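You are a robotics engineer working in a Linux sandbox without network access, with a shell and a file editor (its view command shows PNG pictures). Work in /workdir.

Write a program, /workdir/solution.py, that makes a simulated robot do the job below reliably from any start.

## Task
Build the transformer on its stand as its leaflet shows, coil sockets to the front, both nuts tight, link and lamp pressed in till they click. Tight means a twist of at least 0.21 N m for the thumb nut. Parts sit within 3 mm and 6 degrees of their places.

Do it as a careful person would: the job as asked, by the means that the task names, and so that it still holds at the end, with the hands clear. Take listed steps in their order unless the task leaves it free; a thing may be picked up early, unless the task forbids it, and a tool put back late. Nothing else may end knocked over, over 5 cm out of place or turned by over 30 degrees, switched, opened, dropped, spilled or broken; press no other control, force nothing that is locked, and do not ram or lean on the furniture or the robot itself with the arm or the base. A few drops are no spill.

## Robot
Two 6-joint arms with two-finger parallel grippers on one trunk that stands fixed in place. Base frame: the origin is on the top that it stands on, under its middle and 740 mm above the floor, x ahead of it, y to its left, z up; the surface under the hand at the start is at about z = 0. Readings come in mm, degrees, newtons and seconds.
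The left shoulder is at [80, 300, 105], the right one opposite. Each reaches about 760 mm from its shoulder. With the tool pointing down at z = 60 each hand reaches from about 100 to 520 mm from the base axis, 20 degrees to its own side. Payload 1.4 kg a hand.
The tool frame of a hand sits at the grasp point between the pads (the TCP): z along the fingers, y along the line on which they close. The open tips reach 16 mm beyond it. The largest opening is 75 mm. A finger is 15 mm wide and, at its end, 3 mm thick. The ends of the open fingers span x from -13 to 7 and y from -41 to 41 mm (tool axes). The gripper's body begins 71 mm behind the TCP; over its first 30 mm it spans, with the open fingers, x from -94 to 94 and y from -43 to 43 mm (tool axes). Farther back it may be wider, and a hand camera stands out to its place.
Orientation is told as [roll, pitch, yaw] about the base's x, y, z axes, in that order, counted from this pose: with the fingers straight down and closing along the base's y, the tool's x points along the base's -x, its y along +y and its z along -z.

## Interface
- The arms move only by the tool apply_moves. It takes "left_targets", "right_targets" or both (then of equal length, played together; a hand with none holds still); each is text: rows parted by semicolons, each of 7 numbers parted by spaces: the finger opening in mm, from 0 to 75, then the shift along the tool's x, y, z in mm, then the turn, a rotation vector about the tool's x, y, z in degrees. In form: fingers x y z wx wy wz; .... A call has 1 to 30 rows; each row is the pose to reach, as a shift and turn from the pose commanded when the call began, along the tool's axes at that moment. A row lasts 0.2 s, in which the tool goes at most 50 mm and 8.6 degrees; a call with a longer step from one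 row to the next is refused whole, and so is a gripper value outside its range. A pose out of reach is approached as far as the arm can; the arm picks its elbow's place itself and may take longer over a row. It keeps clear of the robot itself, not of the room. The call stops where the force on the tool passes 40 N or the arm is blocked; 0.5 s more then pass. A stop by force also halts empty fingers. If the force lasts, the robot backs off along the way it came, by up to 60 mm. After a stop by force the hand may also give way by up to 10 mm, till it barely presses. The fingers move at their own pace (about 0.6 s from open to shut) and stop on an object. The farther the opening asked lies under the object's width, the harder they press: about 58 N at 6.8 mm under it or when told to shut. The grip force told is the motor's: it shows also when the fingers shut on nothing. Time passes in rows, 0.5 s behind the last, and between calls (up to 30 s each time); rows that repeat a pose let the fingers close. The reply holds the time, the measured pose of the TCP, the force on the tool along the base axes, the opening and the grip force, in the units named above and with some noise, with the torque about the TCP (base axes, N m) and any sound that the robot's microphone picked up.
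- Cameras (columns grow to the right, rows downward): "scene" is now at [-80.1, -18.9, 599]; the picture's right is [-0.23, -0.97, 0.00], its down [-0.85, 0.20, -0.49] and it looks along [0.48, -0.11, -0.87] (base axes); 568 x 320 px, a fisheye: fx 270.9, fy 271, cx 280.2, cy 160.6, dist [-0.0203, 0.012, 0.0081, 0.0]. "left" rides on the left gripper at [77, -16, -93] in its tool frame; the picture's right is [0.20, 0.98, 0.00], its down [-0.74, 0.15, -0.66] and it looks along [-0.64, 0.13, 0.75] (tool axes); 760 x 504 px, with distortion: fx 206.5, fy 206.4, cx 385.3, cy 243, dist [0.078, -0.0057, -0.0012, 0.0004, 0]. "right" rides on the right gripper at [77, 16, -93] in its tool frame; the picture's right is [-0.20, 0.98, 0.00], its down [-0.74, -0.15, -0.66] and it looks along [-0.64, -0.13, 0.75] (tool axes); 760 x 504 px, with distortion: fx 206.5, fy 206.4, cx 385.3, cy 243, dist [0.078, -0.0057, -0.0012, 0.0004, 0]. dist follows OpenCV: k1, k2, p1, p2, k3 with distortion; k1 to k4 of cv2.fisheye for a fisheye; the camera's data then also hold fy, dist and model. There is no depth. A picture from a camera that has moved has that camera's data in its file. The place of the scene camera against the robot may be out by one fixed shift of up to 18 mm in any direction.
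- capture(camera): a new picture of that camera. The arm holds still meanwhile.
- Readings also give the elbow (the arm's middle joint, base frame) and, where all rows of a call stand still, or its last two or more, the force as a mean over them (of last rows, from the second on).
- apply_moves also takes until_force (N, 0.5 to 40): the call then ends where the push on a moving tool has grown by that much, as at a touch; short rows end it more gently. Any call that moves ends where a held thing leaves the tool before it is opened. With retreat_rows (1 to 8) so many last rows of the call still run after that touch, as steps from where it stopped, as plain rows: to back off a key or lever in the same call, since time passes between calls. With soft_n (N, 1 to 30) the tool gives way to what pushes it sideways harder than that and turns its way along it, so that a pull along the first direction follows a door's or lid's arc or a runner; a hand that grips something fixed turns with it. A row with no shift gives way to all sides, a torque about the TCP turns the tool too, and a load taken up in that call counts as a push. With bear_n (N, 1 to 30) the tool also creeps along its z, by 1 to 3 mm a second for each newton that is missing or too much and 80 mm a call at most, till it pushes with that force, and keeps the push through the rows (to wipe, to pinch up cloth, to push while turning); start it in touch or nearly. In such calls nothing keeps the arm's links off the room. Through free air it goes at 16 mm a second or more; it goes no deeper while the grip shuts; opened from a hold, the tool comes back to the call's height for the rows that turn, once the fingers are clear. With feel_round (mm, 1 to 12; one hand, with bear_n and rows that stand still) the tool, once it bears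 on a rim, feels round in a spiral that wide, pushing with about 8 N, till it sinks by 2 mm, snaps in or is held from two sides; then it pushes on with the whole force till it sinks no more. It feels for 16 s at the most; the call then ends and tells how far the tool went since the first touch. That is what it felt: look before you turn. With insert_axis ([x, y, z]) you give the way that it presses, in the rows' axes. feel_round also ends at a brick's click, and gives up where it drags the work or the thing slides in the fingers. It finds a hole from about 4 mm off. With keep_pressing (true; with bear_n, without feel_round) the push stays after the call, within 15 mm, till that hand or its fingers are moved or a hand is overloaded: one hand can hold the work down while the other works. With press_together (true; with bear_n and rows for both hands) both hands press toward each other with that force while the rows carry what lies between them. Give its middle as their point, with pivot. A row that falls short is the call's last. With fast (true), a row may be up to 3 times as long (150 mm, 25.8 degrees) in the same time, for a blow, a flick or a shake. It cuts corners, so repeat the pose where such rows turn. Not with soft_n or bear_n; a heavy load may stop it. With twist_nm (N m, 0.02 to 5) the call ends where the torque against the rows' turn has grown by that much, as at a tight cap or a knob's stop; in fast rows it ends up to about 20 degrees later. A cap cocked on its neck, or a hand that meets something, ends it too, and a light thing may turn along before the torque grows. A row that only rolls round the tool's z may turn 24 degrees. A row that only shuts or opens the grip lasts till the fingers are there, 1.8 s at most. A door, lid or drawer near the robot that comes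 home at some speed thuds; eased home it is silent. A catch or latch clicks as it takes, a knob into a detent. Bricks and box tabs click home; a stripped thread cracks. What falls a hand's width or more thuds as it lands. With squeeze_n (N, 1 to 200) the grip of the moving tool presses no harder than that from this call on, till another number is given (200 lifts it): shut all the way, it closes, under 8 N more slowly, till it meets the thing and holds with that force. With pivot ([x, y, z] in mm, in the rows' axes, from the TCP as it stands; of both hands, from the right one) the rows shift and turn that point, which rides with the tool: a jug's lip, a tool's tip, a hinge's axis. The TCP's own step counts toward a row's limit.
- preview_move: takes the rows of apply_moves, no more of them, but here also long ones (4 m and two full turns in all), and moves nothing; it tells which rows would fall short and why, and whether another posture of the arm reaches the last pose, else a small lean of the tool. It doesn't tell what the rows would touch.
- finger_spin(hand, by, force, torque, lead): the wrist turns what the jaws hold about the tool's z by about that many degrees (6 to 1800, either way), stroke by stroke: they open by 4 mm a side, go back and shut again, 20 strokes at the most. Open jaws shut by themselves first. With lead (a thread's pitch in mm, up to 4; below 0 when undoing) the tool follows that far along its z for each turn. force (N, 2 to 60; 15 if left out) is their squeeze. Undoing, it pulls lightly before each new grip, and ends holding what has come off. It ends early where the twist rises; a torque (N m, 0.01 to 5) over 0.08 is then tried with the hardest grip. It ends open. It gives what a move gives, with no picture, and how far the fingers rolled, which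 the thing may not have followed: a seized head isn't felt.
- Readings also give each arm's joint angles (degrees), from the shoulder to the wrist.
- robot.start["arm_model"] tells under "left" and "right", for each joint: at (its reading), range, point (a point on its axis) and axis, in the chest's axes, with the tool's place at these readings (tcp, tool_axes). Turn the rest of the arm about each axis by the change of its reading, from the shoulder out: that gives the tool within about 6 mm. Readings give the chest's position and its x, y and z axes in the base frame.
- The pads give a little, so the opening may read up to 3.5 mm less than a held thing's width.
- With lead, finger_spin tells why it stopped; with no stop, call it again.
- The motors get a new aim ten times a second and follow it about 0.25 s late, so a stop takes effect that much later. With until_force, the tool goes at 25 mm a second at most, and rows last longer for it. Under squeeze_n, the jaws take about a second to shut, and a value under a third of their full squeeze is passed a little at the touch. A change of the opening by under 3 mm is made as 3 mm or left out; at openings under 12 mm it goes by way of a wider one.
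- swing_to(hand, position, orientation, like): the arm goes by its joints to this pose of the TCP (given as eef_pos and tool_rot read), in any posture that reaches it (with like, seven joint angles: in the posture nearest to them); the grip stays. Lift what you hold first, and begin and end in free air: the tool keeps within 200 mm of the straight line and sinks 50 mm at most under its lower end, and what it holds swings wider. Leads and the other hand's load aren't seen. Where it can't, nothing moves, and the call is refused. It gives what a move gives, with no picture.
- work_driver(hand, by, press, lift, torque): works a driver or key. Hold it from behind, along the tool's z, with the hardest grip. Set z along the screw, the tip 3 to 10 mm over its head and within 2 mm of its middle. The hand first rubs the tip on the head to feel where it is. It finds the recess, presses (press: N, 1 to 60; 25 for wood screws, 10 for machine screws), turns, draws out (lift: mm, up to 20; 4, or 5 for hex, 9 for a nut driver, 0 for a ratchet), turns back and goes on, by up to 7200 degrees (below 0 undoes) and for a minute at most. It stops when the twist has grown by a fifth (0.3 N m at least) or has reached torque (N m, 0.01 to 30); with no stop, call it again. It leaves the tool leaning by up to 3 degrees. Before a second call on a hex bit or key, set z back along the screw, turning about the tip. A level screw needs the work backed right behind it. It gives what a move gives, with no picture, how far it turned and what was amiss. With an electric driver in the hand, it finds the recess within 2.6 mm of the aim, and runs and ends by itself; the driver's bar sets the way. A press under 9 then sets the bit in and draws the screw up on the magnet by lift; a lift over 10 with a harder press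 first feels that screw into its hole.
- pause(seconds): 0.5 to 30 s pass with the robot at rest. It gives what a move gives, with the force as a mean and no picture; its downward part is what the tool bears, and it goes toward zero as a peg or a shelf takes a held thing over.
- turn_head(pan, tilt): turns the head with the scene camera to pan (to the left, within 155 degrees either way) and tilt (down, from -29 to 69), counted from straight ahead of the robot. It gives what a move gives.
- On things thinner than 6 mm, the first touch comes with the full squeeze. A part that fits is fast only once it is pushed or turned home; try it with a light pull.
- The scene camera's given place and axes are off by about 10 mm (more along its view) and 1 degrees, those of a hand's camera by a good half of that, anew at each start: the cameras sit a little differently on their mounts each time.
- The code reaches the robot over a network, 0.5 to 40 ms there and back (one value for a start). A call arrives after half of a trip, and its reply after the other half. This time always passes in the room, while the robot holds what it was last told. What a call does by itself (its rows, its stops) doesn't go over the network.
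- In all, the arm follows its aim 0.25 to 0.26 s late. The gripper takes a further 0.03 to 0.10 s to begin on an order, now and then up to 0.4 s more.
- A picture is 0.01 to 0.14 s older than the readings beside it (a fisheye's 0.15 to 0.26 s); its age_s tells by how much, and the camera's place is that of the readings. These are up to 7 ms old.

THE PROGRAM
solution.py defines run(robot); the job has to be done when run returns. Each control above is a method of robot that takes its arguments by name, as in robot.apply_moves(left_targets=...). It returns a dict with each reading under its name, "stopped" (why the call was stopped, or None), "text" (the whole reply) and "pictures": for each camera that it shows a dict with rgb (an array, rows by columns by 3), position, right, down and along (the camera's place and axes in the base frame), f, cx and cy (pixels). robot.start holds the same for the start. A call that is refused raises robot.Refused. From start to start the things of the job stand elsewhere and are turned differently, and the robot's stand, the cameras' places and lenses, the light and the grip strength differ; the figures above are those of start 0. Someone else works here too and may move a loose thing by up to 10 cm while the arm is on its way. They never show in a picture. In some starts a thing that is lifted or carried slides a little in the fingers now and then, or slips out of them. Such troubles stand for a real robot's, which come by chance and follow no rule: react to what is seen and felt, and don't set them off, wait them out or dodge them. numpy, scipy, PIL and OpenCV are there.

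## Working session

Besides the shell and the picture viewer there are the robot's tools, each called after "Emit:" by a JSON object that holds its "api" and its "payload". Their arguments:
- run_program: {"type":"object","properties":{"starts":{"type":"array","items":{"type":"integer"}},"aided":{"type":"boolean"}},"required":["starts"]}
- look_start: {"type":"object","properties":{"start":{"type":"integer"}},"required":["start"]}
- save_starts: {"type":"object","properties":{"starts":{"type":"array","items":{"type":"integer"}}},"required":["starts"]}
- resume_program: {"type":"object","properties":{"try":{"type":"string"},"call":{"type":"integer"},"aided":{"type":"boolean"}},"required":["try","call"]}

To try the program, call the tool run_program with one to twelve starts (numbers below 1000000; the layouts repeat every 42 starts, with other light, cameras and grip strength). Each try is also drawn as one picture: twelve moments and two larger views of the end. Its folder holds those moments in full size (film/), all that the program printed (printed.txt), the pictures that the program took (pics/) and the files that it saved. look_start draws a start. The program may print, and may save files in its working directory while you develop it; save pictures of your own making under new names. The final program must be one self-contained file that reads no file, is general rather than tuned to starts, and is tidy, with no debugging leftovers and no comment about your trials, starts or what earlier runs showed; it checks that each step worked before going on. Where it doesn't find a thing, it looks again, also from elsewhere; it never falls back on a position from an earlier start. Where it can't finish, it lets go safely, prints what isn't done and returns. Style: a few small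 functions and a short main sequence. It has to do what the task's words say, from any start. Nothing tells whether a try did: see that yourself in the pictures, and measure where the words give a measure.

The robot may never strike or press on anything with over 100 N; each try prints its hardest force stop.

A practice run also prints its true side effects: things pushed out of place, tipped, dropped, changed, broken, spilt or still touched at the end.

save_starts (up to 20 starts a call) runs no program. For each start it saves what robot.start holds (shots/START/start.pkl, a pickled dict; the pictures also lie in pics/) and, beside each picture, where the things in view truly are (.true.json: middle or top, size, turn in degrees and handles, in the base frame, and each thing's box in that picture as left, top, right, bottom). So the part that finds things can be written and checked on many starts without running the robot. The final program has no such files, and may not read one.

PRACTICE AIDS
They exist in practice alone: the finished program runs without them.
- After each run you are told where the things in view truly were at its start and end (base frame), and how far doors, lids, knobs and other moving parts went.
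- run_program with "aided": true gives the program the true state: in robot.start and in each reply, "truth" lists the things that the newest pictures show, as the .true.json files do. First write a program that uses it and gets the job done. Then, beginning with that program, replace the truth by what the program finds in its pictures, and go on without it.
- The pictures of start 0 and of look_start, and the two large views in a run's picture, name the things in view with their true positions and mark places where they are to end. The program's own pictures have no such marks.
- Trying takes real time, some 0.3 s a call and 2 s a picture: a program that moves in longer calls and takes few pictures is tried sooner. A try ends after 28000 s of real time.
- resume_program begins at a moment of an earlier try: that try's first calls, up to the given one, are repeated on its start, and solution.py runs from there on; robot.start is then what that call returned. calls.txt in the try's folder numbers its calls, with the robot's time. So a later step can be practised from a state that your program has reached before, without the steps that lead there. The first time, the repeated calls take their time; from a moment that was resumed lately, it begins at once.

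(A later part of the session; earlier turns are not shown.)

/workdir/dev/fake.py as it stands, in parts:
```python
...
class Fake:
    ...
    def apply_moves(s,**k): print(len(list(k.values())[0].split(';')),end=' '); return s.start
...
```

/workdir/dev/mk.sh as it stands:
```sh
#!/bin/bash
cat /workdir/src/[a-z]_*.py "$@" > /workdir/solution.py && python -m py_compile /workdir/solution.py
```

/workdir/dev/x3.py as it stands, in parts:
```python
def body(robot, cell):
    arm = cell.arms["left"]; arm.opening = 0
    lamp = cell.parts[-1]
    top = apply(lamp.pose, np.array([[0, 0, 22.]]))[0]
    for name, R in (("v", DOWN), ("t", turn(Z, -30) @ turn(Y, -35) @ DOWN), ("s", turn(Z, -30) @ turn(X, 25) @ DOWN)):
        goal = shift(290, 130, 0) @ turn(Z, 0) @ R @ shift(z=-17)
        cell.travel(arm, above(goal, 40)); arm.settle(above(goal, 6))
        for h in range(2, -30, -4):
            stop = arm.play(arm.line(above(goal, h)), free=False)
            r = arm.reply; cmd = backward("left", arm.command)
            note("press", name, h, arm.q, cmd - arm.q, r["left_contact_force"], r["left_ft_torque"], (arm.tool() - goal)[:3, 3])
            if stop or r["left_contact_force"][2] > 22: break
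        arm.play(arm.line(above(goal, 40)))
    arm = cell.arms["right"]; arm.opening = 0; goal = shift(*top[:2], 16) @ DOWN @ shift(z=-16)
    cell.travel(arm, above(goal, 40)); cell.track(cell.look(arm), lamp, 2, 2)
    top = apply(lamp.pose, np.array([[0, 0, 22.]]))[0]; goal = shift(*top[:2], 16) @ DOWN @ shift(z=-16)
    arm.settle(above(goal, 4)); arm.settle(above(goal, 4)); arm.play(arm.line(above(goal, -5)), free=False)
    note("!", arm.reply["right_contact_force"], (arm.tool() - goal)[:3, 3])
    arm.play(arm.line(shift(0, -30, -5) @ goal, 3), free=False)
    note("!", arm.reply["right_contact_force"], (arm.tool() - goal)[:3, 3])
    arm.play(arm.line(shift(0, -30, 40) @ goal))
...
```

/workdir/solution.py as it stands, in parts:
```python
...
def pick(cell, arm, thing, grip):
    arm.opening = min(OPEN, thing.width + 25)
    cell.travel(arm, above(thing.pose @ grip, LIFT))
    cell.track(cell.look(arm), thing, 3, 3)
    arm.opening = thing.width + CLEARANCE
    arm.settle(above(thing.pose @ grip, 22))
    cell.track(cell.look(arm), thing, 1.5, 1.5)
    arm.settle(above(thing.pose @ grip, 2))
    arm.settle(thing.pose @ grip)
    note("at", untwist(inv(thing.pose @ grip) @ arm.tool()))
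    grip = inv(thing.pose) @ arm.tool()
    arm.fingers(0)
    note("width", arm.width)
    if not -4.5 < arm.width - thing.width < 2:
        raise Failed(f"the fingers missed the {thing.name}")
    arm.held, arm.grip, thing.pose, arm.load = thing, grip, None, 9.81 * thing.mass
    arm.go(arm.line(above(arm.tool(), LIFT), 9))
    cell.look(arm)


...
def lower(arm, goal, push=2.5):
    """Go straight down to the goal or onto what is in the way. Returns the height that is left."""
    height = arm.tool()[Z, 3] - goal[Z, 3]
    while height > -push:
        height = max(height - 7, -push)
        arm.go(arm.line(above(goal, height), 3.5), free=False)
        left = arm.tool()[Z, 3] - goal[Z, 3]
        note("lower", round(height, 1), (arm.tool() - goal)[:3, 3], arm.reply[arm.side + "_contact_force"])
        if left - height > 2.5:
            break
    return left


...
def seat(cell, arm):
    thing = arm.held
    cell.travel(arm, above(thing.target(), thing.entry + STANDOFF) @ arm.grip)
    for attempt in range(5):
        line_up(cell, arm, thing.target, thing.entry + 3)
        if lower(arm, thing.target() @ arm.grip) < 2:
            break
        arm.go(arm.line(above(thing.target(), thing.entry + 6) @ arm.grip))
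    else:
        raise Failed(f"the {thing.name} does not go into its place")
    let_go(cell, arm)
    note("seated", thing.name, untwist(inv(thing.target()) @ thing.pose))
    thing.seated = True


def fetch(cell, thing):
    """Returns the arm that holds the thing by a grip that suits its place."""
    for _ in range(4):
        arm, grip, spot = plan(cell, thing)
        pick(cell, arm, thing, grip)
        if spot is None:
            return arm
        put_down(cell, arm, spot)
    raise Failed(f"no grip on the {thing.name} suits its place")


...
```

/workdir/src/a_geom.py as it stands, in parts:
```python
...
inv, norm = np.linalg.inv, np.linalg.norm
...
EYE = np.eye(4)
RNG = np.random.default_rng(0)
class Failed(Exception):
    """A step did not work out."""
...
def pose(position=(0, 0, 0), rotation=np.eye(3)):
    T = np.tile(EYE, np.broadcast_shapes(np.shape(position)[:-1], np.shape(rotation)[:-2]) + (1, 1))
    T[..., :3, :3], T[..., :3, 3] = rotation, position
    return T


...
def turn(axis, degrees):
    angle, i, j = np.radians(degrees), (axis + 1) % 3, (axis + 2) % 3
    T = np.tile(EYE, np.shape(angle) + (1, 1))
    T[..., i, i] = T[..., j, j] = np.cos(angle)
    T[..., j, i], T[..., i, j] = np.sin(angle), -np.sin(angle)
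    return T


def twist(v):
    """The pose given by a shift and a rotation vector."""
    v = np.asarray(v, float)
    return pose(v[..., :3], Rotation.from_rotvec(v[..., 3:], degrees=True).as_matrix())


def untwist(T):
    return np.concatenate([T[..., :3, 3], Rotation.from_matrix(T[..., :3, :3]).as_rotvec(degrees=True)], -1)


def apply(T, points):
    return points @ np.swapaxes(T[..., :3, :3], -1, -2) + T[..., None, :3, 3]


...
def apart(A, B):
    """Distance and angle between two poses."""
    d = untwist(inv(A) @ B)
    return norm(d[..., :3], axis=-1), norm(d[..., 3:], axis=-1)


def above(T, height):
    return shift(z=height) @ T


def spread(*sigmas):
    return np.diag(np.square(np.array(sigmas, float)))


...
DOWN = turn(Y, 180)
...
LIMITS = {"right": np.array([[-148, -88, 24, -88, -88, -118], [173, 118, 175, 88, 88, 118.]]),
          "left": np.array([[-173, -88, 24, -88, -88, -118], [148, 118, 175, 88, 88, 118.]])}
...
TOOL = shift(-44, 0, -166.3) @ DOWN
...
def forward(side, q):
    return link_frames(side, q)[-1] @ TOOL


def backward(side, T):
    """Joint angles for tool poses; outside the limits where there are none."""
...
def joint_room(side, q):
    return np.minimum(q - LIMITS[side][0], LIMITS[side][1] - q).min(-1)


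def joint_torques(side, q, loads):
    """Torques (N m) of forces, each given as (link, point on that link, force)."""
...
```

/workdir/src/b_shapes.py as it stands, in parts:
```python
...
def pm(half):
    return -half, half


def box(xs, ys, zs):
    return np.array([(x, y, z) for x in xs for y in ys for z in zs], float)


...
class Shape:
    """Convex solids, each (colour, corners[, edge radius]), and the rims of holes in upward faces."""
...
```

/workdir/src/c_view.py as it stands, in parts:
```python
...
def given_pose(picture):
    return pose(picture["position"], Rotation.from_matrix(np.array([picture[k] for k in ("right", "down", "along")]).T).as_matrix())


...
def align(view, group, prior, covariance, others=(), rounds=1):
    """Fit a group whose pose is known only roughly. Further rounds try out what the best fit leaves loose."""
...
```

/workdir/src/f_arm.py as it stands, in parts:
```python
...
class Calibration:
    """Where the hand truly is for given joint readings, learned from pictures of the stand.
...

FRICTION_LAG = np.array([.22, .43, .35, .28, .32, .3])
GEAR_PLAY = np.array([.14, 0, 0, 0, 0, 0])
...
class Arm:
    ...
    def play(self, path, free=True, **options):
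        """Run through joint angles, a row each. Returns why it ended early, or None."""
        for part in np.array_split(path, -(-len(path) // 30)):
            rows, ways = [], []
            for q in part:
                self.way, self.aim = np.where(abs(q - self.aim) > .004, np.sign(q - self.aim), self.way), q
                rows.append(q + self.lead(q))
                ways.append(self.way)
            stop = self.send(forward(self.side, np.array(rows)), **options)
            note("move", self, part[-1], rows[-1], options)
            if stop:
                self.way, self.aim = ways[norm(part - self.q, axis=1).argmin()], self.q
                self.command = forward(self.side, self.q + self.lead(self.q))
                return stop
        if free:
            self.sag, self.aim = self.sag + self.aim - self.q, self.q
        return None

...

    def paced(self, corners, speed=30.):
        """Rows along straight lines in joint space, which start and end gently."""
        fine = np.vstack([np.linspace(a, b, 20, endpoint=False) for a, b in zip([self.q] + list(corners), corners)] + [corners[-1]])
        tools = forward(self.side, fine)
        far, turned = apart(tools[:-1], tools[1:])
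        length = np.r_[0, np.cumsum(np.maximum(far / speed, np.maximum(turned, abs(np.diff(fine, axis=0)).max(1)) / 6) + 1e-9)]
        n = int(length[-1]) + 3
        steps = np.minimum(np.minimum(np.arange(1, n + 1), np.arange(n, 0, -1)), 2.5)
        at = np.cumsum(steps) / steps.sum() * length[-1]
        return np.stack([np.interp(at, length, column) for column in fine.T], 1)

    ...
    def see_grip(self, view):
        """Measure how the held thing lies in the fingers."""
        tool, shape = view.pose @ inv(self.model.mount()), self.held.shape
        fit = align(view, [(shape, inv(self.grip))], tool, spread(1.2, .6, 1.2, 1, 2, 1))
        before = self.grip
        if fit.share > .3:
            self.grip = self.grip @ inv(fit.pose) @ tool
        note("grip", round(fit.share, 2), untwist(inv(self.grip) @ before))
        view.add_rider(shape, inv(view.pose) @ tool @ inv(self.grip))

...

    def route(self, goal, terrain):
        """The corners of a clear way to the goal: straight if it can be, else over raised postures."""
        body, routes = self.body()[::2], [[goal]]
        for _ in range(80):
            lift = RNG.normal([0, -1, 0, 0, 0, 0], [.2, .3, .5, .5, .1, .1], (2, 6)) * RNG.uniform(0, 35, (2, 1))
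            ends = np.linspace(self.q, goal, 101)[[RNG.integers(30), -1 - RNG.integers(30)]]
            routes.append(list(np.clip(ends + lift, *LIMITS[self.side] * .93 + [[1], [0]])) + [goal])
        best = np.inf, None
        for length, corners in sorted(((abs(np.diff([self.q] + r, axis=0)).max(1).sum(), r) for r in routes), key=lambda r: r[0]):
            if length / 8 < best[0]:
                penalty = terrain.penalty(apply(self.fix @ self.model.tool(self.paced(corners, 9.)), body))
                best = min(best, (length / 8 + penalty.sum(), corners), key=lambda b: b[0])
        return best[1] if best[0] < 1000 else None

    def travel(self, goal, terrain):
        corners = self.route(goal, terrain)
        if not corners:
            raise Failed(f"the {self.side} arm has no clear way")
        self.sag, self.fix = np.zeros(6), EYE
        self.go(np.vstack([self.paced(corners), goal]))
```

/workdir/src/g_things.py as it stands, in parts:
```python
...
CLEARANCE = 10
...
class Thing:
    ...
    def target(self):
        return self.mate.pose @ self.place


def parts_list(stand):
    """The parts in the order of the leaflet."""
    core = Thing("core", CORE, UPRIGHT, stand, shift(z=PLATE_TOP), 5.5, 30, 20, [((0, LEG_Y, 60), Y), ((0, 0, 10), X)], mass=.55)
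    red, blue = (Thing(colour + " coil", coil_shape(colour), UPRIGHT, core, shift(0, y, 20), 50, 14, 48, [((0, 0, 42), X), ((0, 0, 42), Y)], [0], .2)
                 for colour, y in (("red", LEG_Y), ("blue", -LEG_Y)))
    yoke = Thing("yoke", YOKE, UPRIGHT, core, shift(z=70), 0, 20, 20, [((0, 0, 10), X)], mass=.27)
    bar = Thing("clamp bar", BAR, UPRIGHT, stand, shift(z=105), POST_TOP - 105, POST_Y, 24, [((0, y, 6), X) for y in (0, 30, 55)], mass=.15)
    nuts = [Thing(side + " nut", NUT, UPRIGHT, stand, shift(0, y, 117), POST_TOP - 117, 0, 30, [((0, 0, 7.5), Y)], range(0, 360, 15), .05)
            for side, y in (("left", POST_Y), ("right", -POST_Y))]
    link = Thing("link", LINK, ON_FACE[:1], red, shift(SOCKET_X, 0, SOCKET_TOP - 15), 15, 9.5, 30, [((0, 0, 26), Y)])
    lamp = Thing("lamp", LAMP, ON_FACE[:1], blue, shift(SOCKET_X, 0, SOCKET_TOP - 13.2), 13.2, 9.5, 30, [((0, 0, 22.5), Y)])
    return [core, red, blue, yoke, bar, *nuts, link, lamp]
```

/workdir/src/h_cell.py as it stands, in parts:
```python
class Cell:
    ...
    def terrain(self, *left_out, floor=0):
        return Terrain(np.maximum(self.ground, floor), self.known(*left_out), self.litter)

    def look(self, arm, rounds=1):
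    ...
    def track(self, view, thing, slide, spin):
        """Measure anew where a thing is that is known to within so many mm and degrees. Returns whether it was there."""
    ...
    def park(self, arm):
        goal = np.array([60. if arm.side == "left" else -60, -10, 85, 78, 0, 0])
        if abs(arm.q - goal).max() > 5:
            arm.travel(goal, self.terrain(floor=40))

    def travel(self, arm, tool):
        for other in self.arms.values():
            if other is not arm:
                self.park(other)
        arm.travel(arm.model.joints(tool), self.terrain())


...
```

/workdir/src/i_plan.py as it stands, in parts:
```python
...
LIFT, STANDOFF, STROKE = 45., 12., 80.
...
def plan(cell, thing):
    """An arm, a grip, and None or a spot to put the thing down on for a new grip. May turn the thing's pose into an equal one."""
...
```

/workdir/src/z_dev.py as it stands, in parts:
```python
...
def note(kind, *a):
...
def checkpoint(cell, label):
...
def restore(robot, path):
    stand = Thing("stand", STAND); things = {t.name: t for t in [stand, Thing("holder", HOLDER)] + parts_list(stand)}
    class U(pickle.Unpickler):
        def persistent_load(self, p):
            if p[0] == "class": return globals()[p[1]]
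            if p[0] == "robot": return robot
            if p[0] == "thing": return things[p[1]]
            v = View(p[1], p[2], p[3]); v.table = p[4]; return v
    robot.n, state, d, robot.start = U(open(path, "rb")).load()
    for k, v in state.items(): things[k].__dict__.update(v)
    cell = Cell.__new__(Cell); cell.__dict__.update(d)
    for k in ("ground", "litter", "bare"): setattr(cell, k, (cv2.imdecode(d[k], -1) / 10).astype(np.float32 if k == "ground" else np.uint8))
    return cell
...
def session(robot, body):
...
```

```bash
cd /workdir && python - <<'E'
s=open('src/f_arm.py').read()
i=s.index('FRICTION_LAG ='); j=s.index('    def paced(')
s=s[:i]+'''FRICTION_LAG = np.array([.2, .4, .33, .25, .28, .27])
GEAR_PLAY = np.array([.14, 0, 0, 0, 0, 0])
SOFTNESS = np.array([.68, .68, .68, 5.7, 5.7, 5.7])
OPEN = 75.
PALM_SHAPE = Shape([("iron", box((-100, 12), pm(62), (-100, -60)))])


class Arm:
    """Moves by joint angles. The joints trail their command, so it leads them by their friction, their load and a learned sag."""

    def __init__(self, robot, side):
        self.robot, self.side = robot, side
        self.q, self.way, self.sag, self.fix = np.zeros(6), np.zeros(6), np.zeros(6), EYE
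        self.opening, self.held, self.grip, self.load, self.lever = OPEN, None, None, 0., np.zeros(3)
        self.read(robot.start)
        self.aim, self.command = self.q, forward(side, self.q)
        self.model = Calibration(side, inv(self.command) @ given_pose(robot.start["pictures"][side]))

    def read(self, reply):
        rotation = Rotation.from_euler("xyz", reply[self.side + "_tool_rot"], degrees=True).as_matrix()
        motors = backward(self.side, pose(reply[self.side + "_eef_pos"], rotation) @ DOWN)
        self.q = np.where(abs(motors - self.q) > 1, motors - GEAR_PLAY * self.way, self.q.clip(motors - GEAR_PLAY, motors + GEAR_PLAY))
        self.width, self.reply = reply[self.side + "_width"], reply

    def tool(self):
        return self.fix @ self.model.tool(self.q)

    def joints(self, T):
        return self.model.joints(inv(self.fix) @ T)

    def lead(self, q):
        bearing = SOFTNESS * joint_torques(self.side, q, [(5, apply(TOOL, self.lever[None])[0], (0, 0, self.load))])
        return self.sag + (FRICTION_LAG + GEAR_PLAY) * self.way + bearing

    def send(self, aims, **options):
        text = ";".join(" ".join(f"{v:.3f}" for v in (self.opening, *row)) for row in untwist(inv(self.command) @ aims))
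        self.read(self.robot.apply_moves(**{self.side + "_targets": text}, **options))
        self.command = aims[-1]
        return self.reply["stopped"] or ("out of reach" if "as far as the arm can" in self.reply["text"] else None)

    def go(self, path, free=True, **options):
        """Run through joint angles, a row each. In free air, what is left of the error is learned."""
        moving = np.ptp(np.vstack([self.aim, path]), axis=0) > .04
        for part in np.array_split(path, -(-len(path) // 30)):
            rows = []
            for q in part:
                self.way, self.aim = moving * np.where(abs(q - self.aim) > .004, np.sign(q - self.aim), self.way), q
                rows.append(q + self.lead(q))
            stop = self.send(forward(self.side, np.array(rows)), **options)
            note("move", self, part[-1], rows[-1], options)
            if stop:
                self.way, self.aim, self.sag, self.load = np.zeros(6), self.q, np.zeros(6), max(self.load, 0)
                self.command = forward(self.side, self.q + self.lead(self.q))
                raise Failed(f"the {self.side} arm was stopped: {stop}")
        if free:
            self.sag, self.aim = self.sag + .8 * (self.aim - self.q), self.q

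    def fingers(self, opening, **options):
        self.opening = opening
        self.send(np.array([self.command] * 2), **options)
        note("move", self, self.aim, self.aim, options)

    def bear(self, load):
        """Change, by and by, the upward force that the hand is to exert."""
        self.load, before = load, self.lead(self.aim) + self.aim
        after = self.lead(self.aim) + self.aim
        self.send(forward(self.side, np.linspace(before, after, int(abs(after - before).max() / 2) + 2)[1:]))

    def line(self, goal, step=6.):
        """Rows along the straight way to a tool pose."""
        start = self.fix @ self.model.tool(self.aim)
        far, turned = apart(start, goal)
        shares = np.linspace(0, 1, int(max(far / step, turned / 4)) + 2)[1:]
        return self.joints(start @ twist(np.outer(shares, untwist(inv(start) @ goal))))

    def settle(self, goal, play=1., points=np.array([[0, 0, 10.]])):
        """Steer onto a tool pose until these points of the tool's frame are within play of their places."""
        for k in range(10):
            self.go(self.line(goal))
            miss = apply(self.tool(), points) - apply(goal, points)
            if norm(miss * [1, 1, .5], axis=1).max() < play * (1 + k / 10):
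                break
        note("settle", k, miss.ravel())

'''+s[j:]
s=s.replace('''        self.load, before = load, self.lead(self.aim) + self.aim
''','''        before, self.load = self.lead(self.aim) + self.aim, load
''')
i=s.index('    def route('); j=s.index('    def travel(')
s=s[:i]+'''    def route(self, goal, terrain):
        """The corners of a clear way to the goal: straight if it can be, else over raised postures."""
        body, routes, best = self.body()[::2], [[goal]], (np.inf, None)
        for tries in (60, 200, 400):
            for _ in range(tries):
                rise = RNG.uniform(0, 90, 2) * RNG.integers(2, size=2)
                ends = self.model.joints(above(self.model.tool(np.array([self.aim, goal])), rise))
                lift = RNG.normal([0, -1, 0, 0, 0, 0], [.2, .3, .5, .5, .1, .1], (2, 6)) * RNG.uniform(0, 35, (2, 1))
                high = np.clip(np.linspace(*ends, 101)[[RNG.integers(30), -1 - RNG.integers(30)]] + lift, *LIMITS[self.side] + [[6], [-6]])
                if joint_room(self.side, ends).min() > 1.5:
                    routes.append([ends[0], *high, ends[1], goal])
            for length, corners in sorted(((abs(np.diff([self.aim] + r, axis=0)).max(1).sum(), r) for r in routes), key=lambda r: r[0]):
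                if length / 8 < best[0]:
                    points = apply(self.model.tool(self.paced(corners, 9.)), body)
                    penalty = terrain.penalty(points) + 3 * (points[..., Z].min(1) < 50)
                    penalty[np.cumprod(penalty >= 1000) > 0] = 100
                    best = min(best, (length / 8 + penalty.sum() + 1e4 * (penalty.max() >= 1000), corners), key=lambda b: b[0])
            if best[0] < 1e4:
                return best[1]
        raise Failed(f"the {self.side} arm has no clear way")

'''+s[j:]
s=s.replace('''        corners = self.route(goal, terrain)
        if not corners:
            raise Failed(f"the {self.side} arm has no clear way")
        self.sag, self.fix = np.zeros(6), EYE
        self.go(np.vstack([self.paced(corners), goal]))
''','''        corners = self.route(goal, terrain)
        self.go(np.vstack([self.paced(corners), goal]), fade=True)
        self.fix = EYE
''').replace("zip([self.q] + list(corners)","zip([self.aim] + list(corners)")
s=s.replace("def go(self, path, free=True, **options):","def go(self, path, free=True, fade=False, **options):").replace('''                rows.append(q + self.lead(q))
''','''                self.sag = self.sag * (1 - .1 * fade)
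                rows.append(q + self.lead(q))
''')
s=s.replace('''        fit = align(view, [(shape, inv(self.grip))], tool, spread(1.2, .6, 1.2, 1, 2, 1))
''','''        fit = align(view, [(shape, inv(self.grip))], tool, spread(1.2, .6, 1.2, 1, 2, 1))
        if fit.share < .5:
            slid = align(view, [(shape, inv(self.grip))], tool, spread(5, .6, 5, 1, 9, 1), rounds=3)
            fit = slid if slid.share > fit.share + .05 else fit
''')
open('src/f_arm.py','w').write(s)
def sub(f,a,b,n=1):
    s=open(f).read(); assert a in s,(f,a); open(f,'w').write(s.replace(a,b,n))
sub('src/g_things.py','[0], .2)','[0], .22)'); sub('src/g_things.py','mass=.15','mass=.13')
sub('src/h_cell.py','self.terrain(floor=40)','self.terrain()')
E
cat > src/j_skills.py <<'E'


# ---------------------------------------------------------------- picking and placing

def pick(cell, arm, thing, grip):
    arm.opening = thing.width + CLEARANCE
    cell.travel(arm, above(thing.pose @ grip, LIFT))
    cell.track(cell.look(arm), thing, 3, 3)
    arm.settle(above(thing.pose @ grip, 22), 2)
    cell.track(cell.look(arm), thing, 1.5, 1.5)
    arm.settle(above(thing.pose @ grip, 1.5))
    arm.settle(thing.pose @ grip, .8)
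    grip = inv(thing.pose) @ arm.tool()
    arm.fingers(0)
    note("width", arm.width)
    if not -4.5 < arm.width - thing.width < 2:
        raise Failed(f"the fingers missed the {thing.name}")
    arm.held, arm.grip, thing.pose = thing, grip, None
    arm.load, arm.lever = 9.81 * thing.mass, apply(inv(grip), thing.shape.middle[None])[0]
    arm.go(arm.line(above(arm.tool(), LIFT), 9))
    cell.look(arm)


def line_up(cell, arm, height):
    """Bring the held thing to that height over its place, as the camera sees it."""
    thing = arm.held
    for k in range(4):
        view = cell.look(arm)
        if thing.mate is not cell.stand:
            cell.track(view, thing.mate, .5, .5)
        goal, ends = above(thing.target(), height) @ arm.grip, apply(inv(arm.grip), box([0], pm(thing.span), [0]))
        miss = apply(arm.tool(), ends) - apply(goal, ends)
        note("miss", miss.ravel())
        if k and norm(miss * [1, 1, .5], axis=1).max() < .5:
            return
        arm.settle(goal, .4 if k else 1.5, ends)
        if k and norm(miss, axis=1).max() < 3:
            return


def lower(arm, goal, push=3.):
    """Go straight down to the goal or onto what is in the way. Returns the height that is left."""
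    height = arm.tool()[Z, 3] - goal[Z, 3]
    while height > -push:
        height = max(height - 7, -push)
        arm.go(arm.line(above(goal, height), 4), free=False)
        left = arm.tool()[Z, 3] - goal[Z, 3]
        note("lower", round(height, 1), (arm.tool() - goal)[:3, 3], arm.reply[arm.side + "_contact_force"])
        if left - height > 3.5:
            break
    return left


def let_go(cell, arm):
    thing = arm.held
    arm.aim, arm.way = arm.q, np.zeros(6)
    arm.bear(0.)
    thing.pose, arm.held = arm.tool() @ inv(arm.grip), None
    arm.fingers(thing.width + CLEARANCE)
    arm.go(arm.line(above(arm.tool(), 28)))
    cell.track(cell.look(arm), thing, 1.5, 1.5)


def put_down(cell, arm, spot):
    cell.travel(arm, above(spot, LIFT) @ arm.grip)
    cell.look(arm)
    arm.settle(above(spot, 6) @ arm.grip, 2)
    lower(arm, spot @ arm.grip)
    let_go(cell, arm)


def seat(cell, arm):
    thing = arm.held
    cell.travel(arm, above(thing.target(), thing.entry + STANDOFF) @ arm.grip)
    for attempt in range(5):
        line_up(cell, arm, thing.entry + 3)
        if lower(arm, thing.target() @ arm.grip) < 2:
            break
        arm.go(arm.line(above(thing.target(), thing.entry + 6) @ arm.grip))
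    else:
        raise Failed(f"the {thing.name} does not go into its place")
    let_go(cell, arm)
    note("seated", thing.name, attempt, untwist(inv(thing.target()) @ thing.pose))
    thing.seated = True


def fetch(cell, thing):
    """Returns the arm that holds the thing by a grip that suits its place."""
    for _ in range(4):
        arm, grip, spot = plan(cell, thing)
        pick(cell, arm, thing, grip)
        if spot is None:
            return arm
        put_down(cell, arm, spot)
    raise Failed(f"no grip on the {thing.name} suits its place")
E
python - <<'E'
s=open('/workdir/src/z_dev.py').read()
s=s.replace('''    for k in ("ground", "litter", "bare"): setattr''','''    for a in cell.arms.values(): a.__dict__.setdefault("lever", np.zeros(3))
    for k in ("ground", "litter", "bare"): setattr''').replace("[-700:]","[-400:]")
open('/workdir/src/z_dev.py','w').write(s)
E
cat > dev/x4.py <<'E'
def body(robot, cell):
    nut = cell.parts[5]
    arm = fetch(cell, nut)
    cell.travel(arm, above(nut.target(), nut.entry + STANDOFF) @ arm.grip)
    line_up(cell, arm, nut.entry + 3)
    left = lower(arm, nut.target() @ arm.grip)
    checkpoint(cell, "nuton")
    grip = arm.grip; h = left
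    for stroke in range(8):
        for a in (40, 80):
            tools = above(nut.target(), h - 3 * (stroke == 0)) @ turn(Z, -np.linspace(a - 40, a, 7)[1:]) @ grip
            arm.go(arm.joints(tools), free=False)
            d = untwist(inv(nut.target() @ turn(Z, -a)) @ arm.tool() @ inv(grip))
            note("turn", stroke, a, d, arm.reply["right_contact_force"], arm.reply["right_ft_torque"], [x for x in arm.reply.get("truth", []) if "nut" in x["name"]][:0])
        arm.fingers(38)
        arm.go(arm.joints(above(nut.target(), h) @ turn(Z, -np.linspace(80, 0, 12)[1:]) @ grip), free=False)
        arm.held = None
        if stroke == 0: nut.pose = above(nut.target(), h)
        cell.track(cell.look(arm), nut, 2, .1); note("nut", untwist(inv(nut.target()) @ nut.pose))
        arm.fingers(0)
    arm.fingers(40); arm.go(arm.line(above(arm.tool(), 15))); checkpoint(cell, "nut8")
def run(robot): session(robot, body)
E
echo /workdir/runs/010_start36/ck_clamp.pkl > dev/resume.txt; dev/mk.sh dev/x4.py
```

```text
(no output)
```

Emit:
{"api": "resume_program", "payload": {"try": "010_start36", "call": 188, "aided": true}}

```text
start 36: the program ran to its end; ended at 468 s after 77 calls; force stops 0; side effects: none; picture: runs/014_start36/film.png
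truly, at the start (base frame, mm): iron core middle [414.0, -4.0, 35.0], turned -175.0 degrees; red coil middle [187.0, -333.0, 23.0], turned -77.0 degrees; blue coil middle [257.0, -53.0, 23.0], turned 84.0 degrees; iron yoke middle [474.0, -418.0, 10.0], turned -140.0 degrees; clamp bar middle [473.0, -188.0, 6.0], turned -100.0 degrees; thumb nut middle [357.0, -123.0, 8.0], turned 96.0 degrees; thumb nut middle [279.0, -455.0, 8.0], turned 153.0 degrees; yellow bridging link middle [348.0, -440.0, 24.0], turned -77.0 degrees; white lamp block middle [95.0, -445.0, 8.0], turned -151.0 degrees; five keycap middle [235.0, -641.0, 7.0], turned -114.0 degrees; three keycap middle [234.0, -694.0, 7.0], turned -67.0 degrees; minus keycap middle [288.0, -638.0, 7.0], turned -70.0 degrees; equals keycap middle [288.0, -696.0, 7.0], turned -62.0 degrees; seven keycap middle [337.0, -638.0, 7.0], turned -69.0 degrees; red patch lead middle [368.0, 145.0, 3.0]; six keycap middle [338.0, -696.0, 7.0], turned -94.0 degrees
truly, at the end (base frame, mm): iron core middle [335.0, -270.0, 51.0], turned 90.0 degrees; red coil middle [325.0, -234.0, 59.0], turned -90.0 degrees; blue coil middle [324.0, -305.0, 59.0], turned -90.0 degrees; iron yoke middle [335.0, -271.0, 96.0], turned -90.0 degrees; clamp bar middle [335.0, -269.0, 112.0], turned -90.0 degrees; thumb nut middle [335.0, -194.0, 131.0], turned -124.0 degrees; thumb nut middle [279.0, -455.0, 8.0], turned 153.0 degrees; yellow bridging link middle [348.0, -440.0, 24.0], turned -77.0 degrees; white lamp block middle [95.0, -445.0, 8.0], turned -151.0 degrees; green banana plug middle [261.0, 47.0, 6.0], turned -90.0 degrees; transformer leaflet middle [633.0, -269.0, 133.0], turned -90.0 degrees; green patch lead middle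 [368.0, 67.0, 3.0]; small beech holder middle [355.0, -470.0, 10.0], turned -77.0 degrees; green banana plug middle [261.0, 87.0, 6.0], turned -90.0 degrees; red banana plug middle [261.0, 125.0, 6.0], turned -90.0 degrees; red patch lead middle [368.0, 145.0, 3.0]
plan left nut [12, -1] right [-0.87  0.5   0.    0.19  0.33 -0.92 -2.39 -4.14 19.05] None
ck nuton 215
ck nut8 265
```

```bash
cd /workdir && cat runs/014*/notes.txt | cut -c1-140
```

```text
plan left nut [12, -1] right [-0.87  0.5   0.    0.19  0.33 -0.92 -2.39 -4.14 19.05] None
look 0 right 0.42 346 fix [-0.14  0.13 -0.47]
track left nut 0.65 42 [ 0.11 -0.38  0.13 -0.   -0.    0.01]
settle 0 [-0.57  1.15 -0.84]
look 1 right 0.35 245 fix [-0.13  0.12 -0.47]
track left nut 0.64 42 [-0.19 -0.02  0.02  0.01 -0.01 -0.  ]
settle 0 [ 0.53 -0.55 -0.87]
settle 0 [0.3  0.67 0.17]
width 28.8
grip 0.61 [-0.95  0.45 -0.35 -0.14  0.17 -0.05]
look 2 right 0.42 343 fix [-0.14  0.13 -0.47]
grip 0.54 [-0.11  0.24  0.12 -0.09  0.04 -0.03]
look 3 right 0.58 333 fix [-0.26  0.96 -0.17]
miss [-2.79  1.38 12.29 -2.79  1.38 12.29]
settle 1 [-0.1   0.03 -1.6  -0.1   0.03 -1.6 ]
grip 0.59 [-0.06  0.11  0.04 -0.08 -0.04  0.  ]
look 4 right 0.56 350 fix [ 0.26  0.15 -0.67]
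miss [ 0.36 -0.7  -2.12  0.36 -0.7  -2.12]
settle 9 [-0.79 -0.24 -2.28 -0.79 -0.24 -2.28]
lower 10.2 [ 0.14  0.23 10.83] [3.4, 0.4, 1.9]
lower 3.2 [0.65 0.34 7.61] [3.7, 1.0, 3.6]
ck nuton 215
turn 0 40 [ 0.93  0.66  7.47  0.28 -0.34  0.4 ] [2.7, 1.4, 3.1] [-0.23, 0.08, 0.09] []
turn 0 80 [ 0.55  1.3   7.37  0.75 -0.45  0.51] [-0.8, -2.6, -0.8] [-0.21, 0.18, 0.08] []
look 5 right 0.53 328 fix [ 0.16  0.42 -0.73]
track left nut 0.69 45 [-0.08  0.33  0.06 -0.02 -0.01  0.  ]
nut [-0.08  0.33  7.67 -0.02 -0.01  0.  ]
turn 1 40 [ 0.27  1.24  9.64  0.17 -0.02  0.26] [4.1, 0.3, 1.6] [0.03, 0.03, 0.1] []
turn 1 80 [ 0.12  1.35  9.26  0.52 -0.06  0.17] [-3.7, -5.1, 0.1] [0.17, -0.05, 0.1] []
look 6 right 0.54 324 fix [ 0.36  0.56 -0.61]
track left nut 0.7 46 [-0.17 -0.32 -0.08 -0.02  0.01  0.  ]
nut [-0.25  0.02  7.59 -0.04  0.    0.  ]
turn 2 40 [ 0.73  1.94  9.81  0.49 -0.55  0.24] [4.3, 0.0, 2.7] [0.06, 0.04, 0.11] []
turn 2 80 [ 0.21  2.06  9.62  0.49 -0.23  0.28] [-4.2, -4.7, -0.9] [0.04, -0.09, 0.12] []
look 7 right 0.52 320 fix [ 0.25  0.29 -0.66]
track left nut 0.64 42 [-0.39 -0.31 -0.18 -0.03  0.03  0.  ]
nut [-0.64 -0.29  7.41 -0.07  0.03  0.  ]
turn 3 40 [ 0.24  0.32  9.47  0.17 -0.31  0.55] [3.3, -0.2, 1.0] [-0.05, 0.08, 0.07] []
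turn 3 80 [-0.32  0.46  9.27  0.26 -0.26  0.31] [-1.3, -2.3, -2.6] [-0.09, 0.05, 0.07] []
look 8 right 0.54 327 fix [ 0.08  0.38 -0.57]
track left nut 0.69 45 [-0.13 -0.34 -0.08 -0.03  0.02  0.  ]
nut [-0.77 -0.64  7.33 -0.1   0.05  0.  ]
turn 4 40 [ 0.34  1.15  9.62  0.35 -0.4  -0.06] [1.5, -1.3, 1.2] [0.1, 0.02, 0.12] []
turn 4 80 [ 0.07  1.    9.52  0.19 -0.19  0.1 ] [-4.4, -5.8, -1.5] [0.27, -0.17, 0.12] []
look 9 right 0.53 320 fix [ 0.09  0.42 -0.15]
track left nut 0.64 42 [-0.13 -0.05 -0.14 -0.04  0.03  0.  ]
nut [-0.9  -0.68  7.19 -0.14  0.07  0.  ]
turn 5 40 [ 0.54  1.44 10.46  0.47 -0.45  0.14] [4.4, 0.4, 4.0] [0.02, 0.15, 0.11] []
turn 5 80 [ 0.26  1.35 10.27  0.42 -0.19  0.04] [-3.0, -4.5, 0.3] [0.12, -0.09, 0.1] []
look 10 right 0.53 323 fix [ 0.07  0.26 -0.24]
track left nut 0.65 43 [-0.29 -0.26 -0.07 -0.02 -0.   -0.  ]
nut [-1.19 -0.94  7.13 -0.15  0.07  0.  ]
turn 6 40 [ 0.97  1.81  9.69  0.54 -0.31  0.41] [1.2, -0.5, 0.7] [-0.07, -0.15, 0.1] []
turn 6 80 [ 0.53  1.54  9.77  0.55 -0.2   0.17] [-2.3, -3.4, -1.6] [0.04, 0.04, 0.11] []
look 11 right 0.53 323 fix [ 0.2   0.13 -0.31]
track left nut 0.64 42 [-0.08 -0.06 -0.16 -0.03  0.02  0.  ]
nut [-1.27 -1.01  6.97 -0.19  0.09  0.  ]
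turn 7 40 [ 0.7   0.99  9.25  0.23 -0.26  0.44] [3.7, 1.5, 1.8] [-0.02, 0.07, 0.09] []
turn 7 80 [ 0.45  1.16  9.06  0.47 -0.15  0.35] [-2.5, -2.6, -0.1] [-0.17, 0.11, 0.06] []
look 12 right 0.53 317 fix [ 0.11  0.14 -0.36]
track left nut 0.68 45 [-0.16 -0.34 -0.19 -0.04  0.04  0.  ]
nut [-1.43 -1.35  6.78 -0.23  0.13  0.  ]
ck nut8 265
```

```bash
cd /workdir; ls; ls src dev runs; wc -l src/*; cat dev/mk.sh
```

```text
__pycache__
dev
pics
runs
shots
solution.py
src
start0
dev:
ba.py
ba24b.pkl
cal24.pkl
colours.pkl
e2.py
exp_arm.py
fake.py
geo.py
kin.py
lib.py
m1.py
mk.sh
models.py
o1.txt
o2.txt
old
resume.txt
sheet.py
stands.pkl
u1.py
u10.py
u11.py
u12.py
u2.py
u3.py
u4.py
u5.py
u6.py
u7.py
u8.py
u9.py
v1.py
v2.py
v3.py
v4.py
v5.py
v6.py
v7.py
v8.py
v9.py
vis.py
x1.py
x2.py
x3.py
x4.py
x_aided.py
x_survey.py
zoom.py

runs:
002_start1
005_start0
006_start24
007_start24
008_start1
008_start11
008_start16
009_start18
009_start21
009_start31
009_start36
009_start5
009_start6
010_start1
010_start3
010_start36
010_start5
011_start3
012_start3
013_start3
014_start36

src:
a_geom.py
b_shapes.py
c_view.py
d_find.py
e_terrain.py
f_arm.py
g_things.py
h_cell.py
i_plan.py
j_skills.py
z_dev.py
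  127 src/a_geom.py
  123 src/b_shapes.py
  149 src/c_view.py
  194 src/d_find.py
   68 src/e_terrain.py
  230 src/f_arm.py
   47 src/g_things.py
  110 src/h_cell.py
   73 src/i_plan.py
   95 src/j_skills.py
   79 src/z_dev.py
 1295 total
#!/bin/bash
cat /workdir/src/[a-z]_*.py "$@" > /workdir/solution.py && python -m py_compile /workdir/solution.py
```

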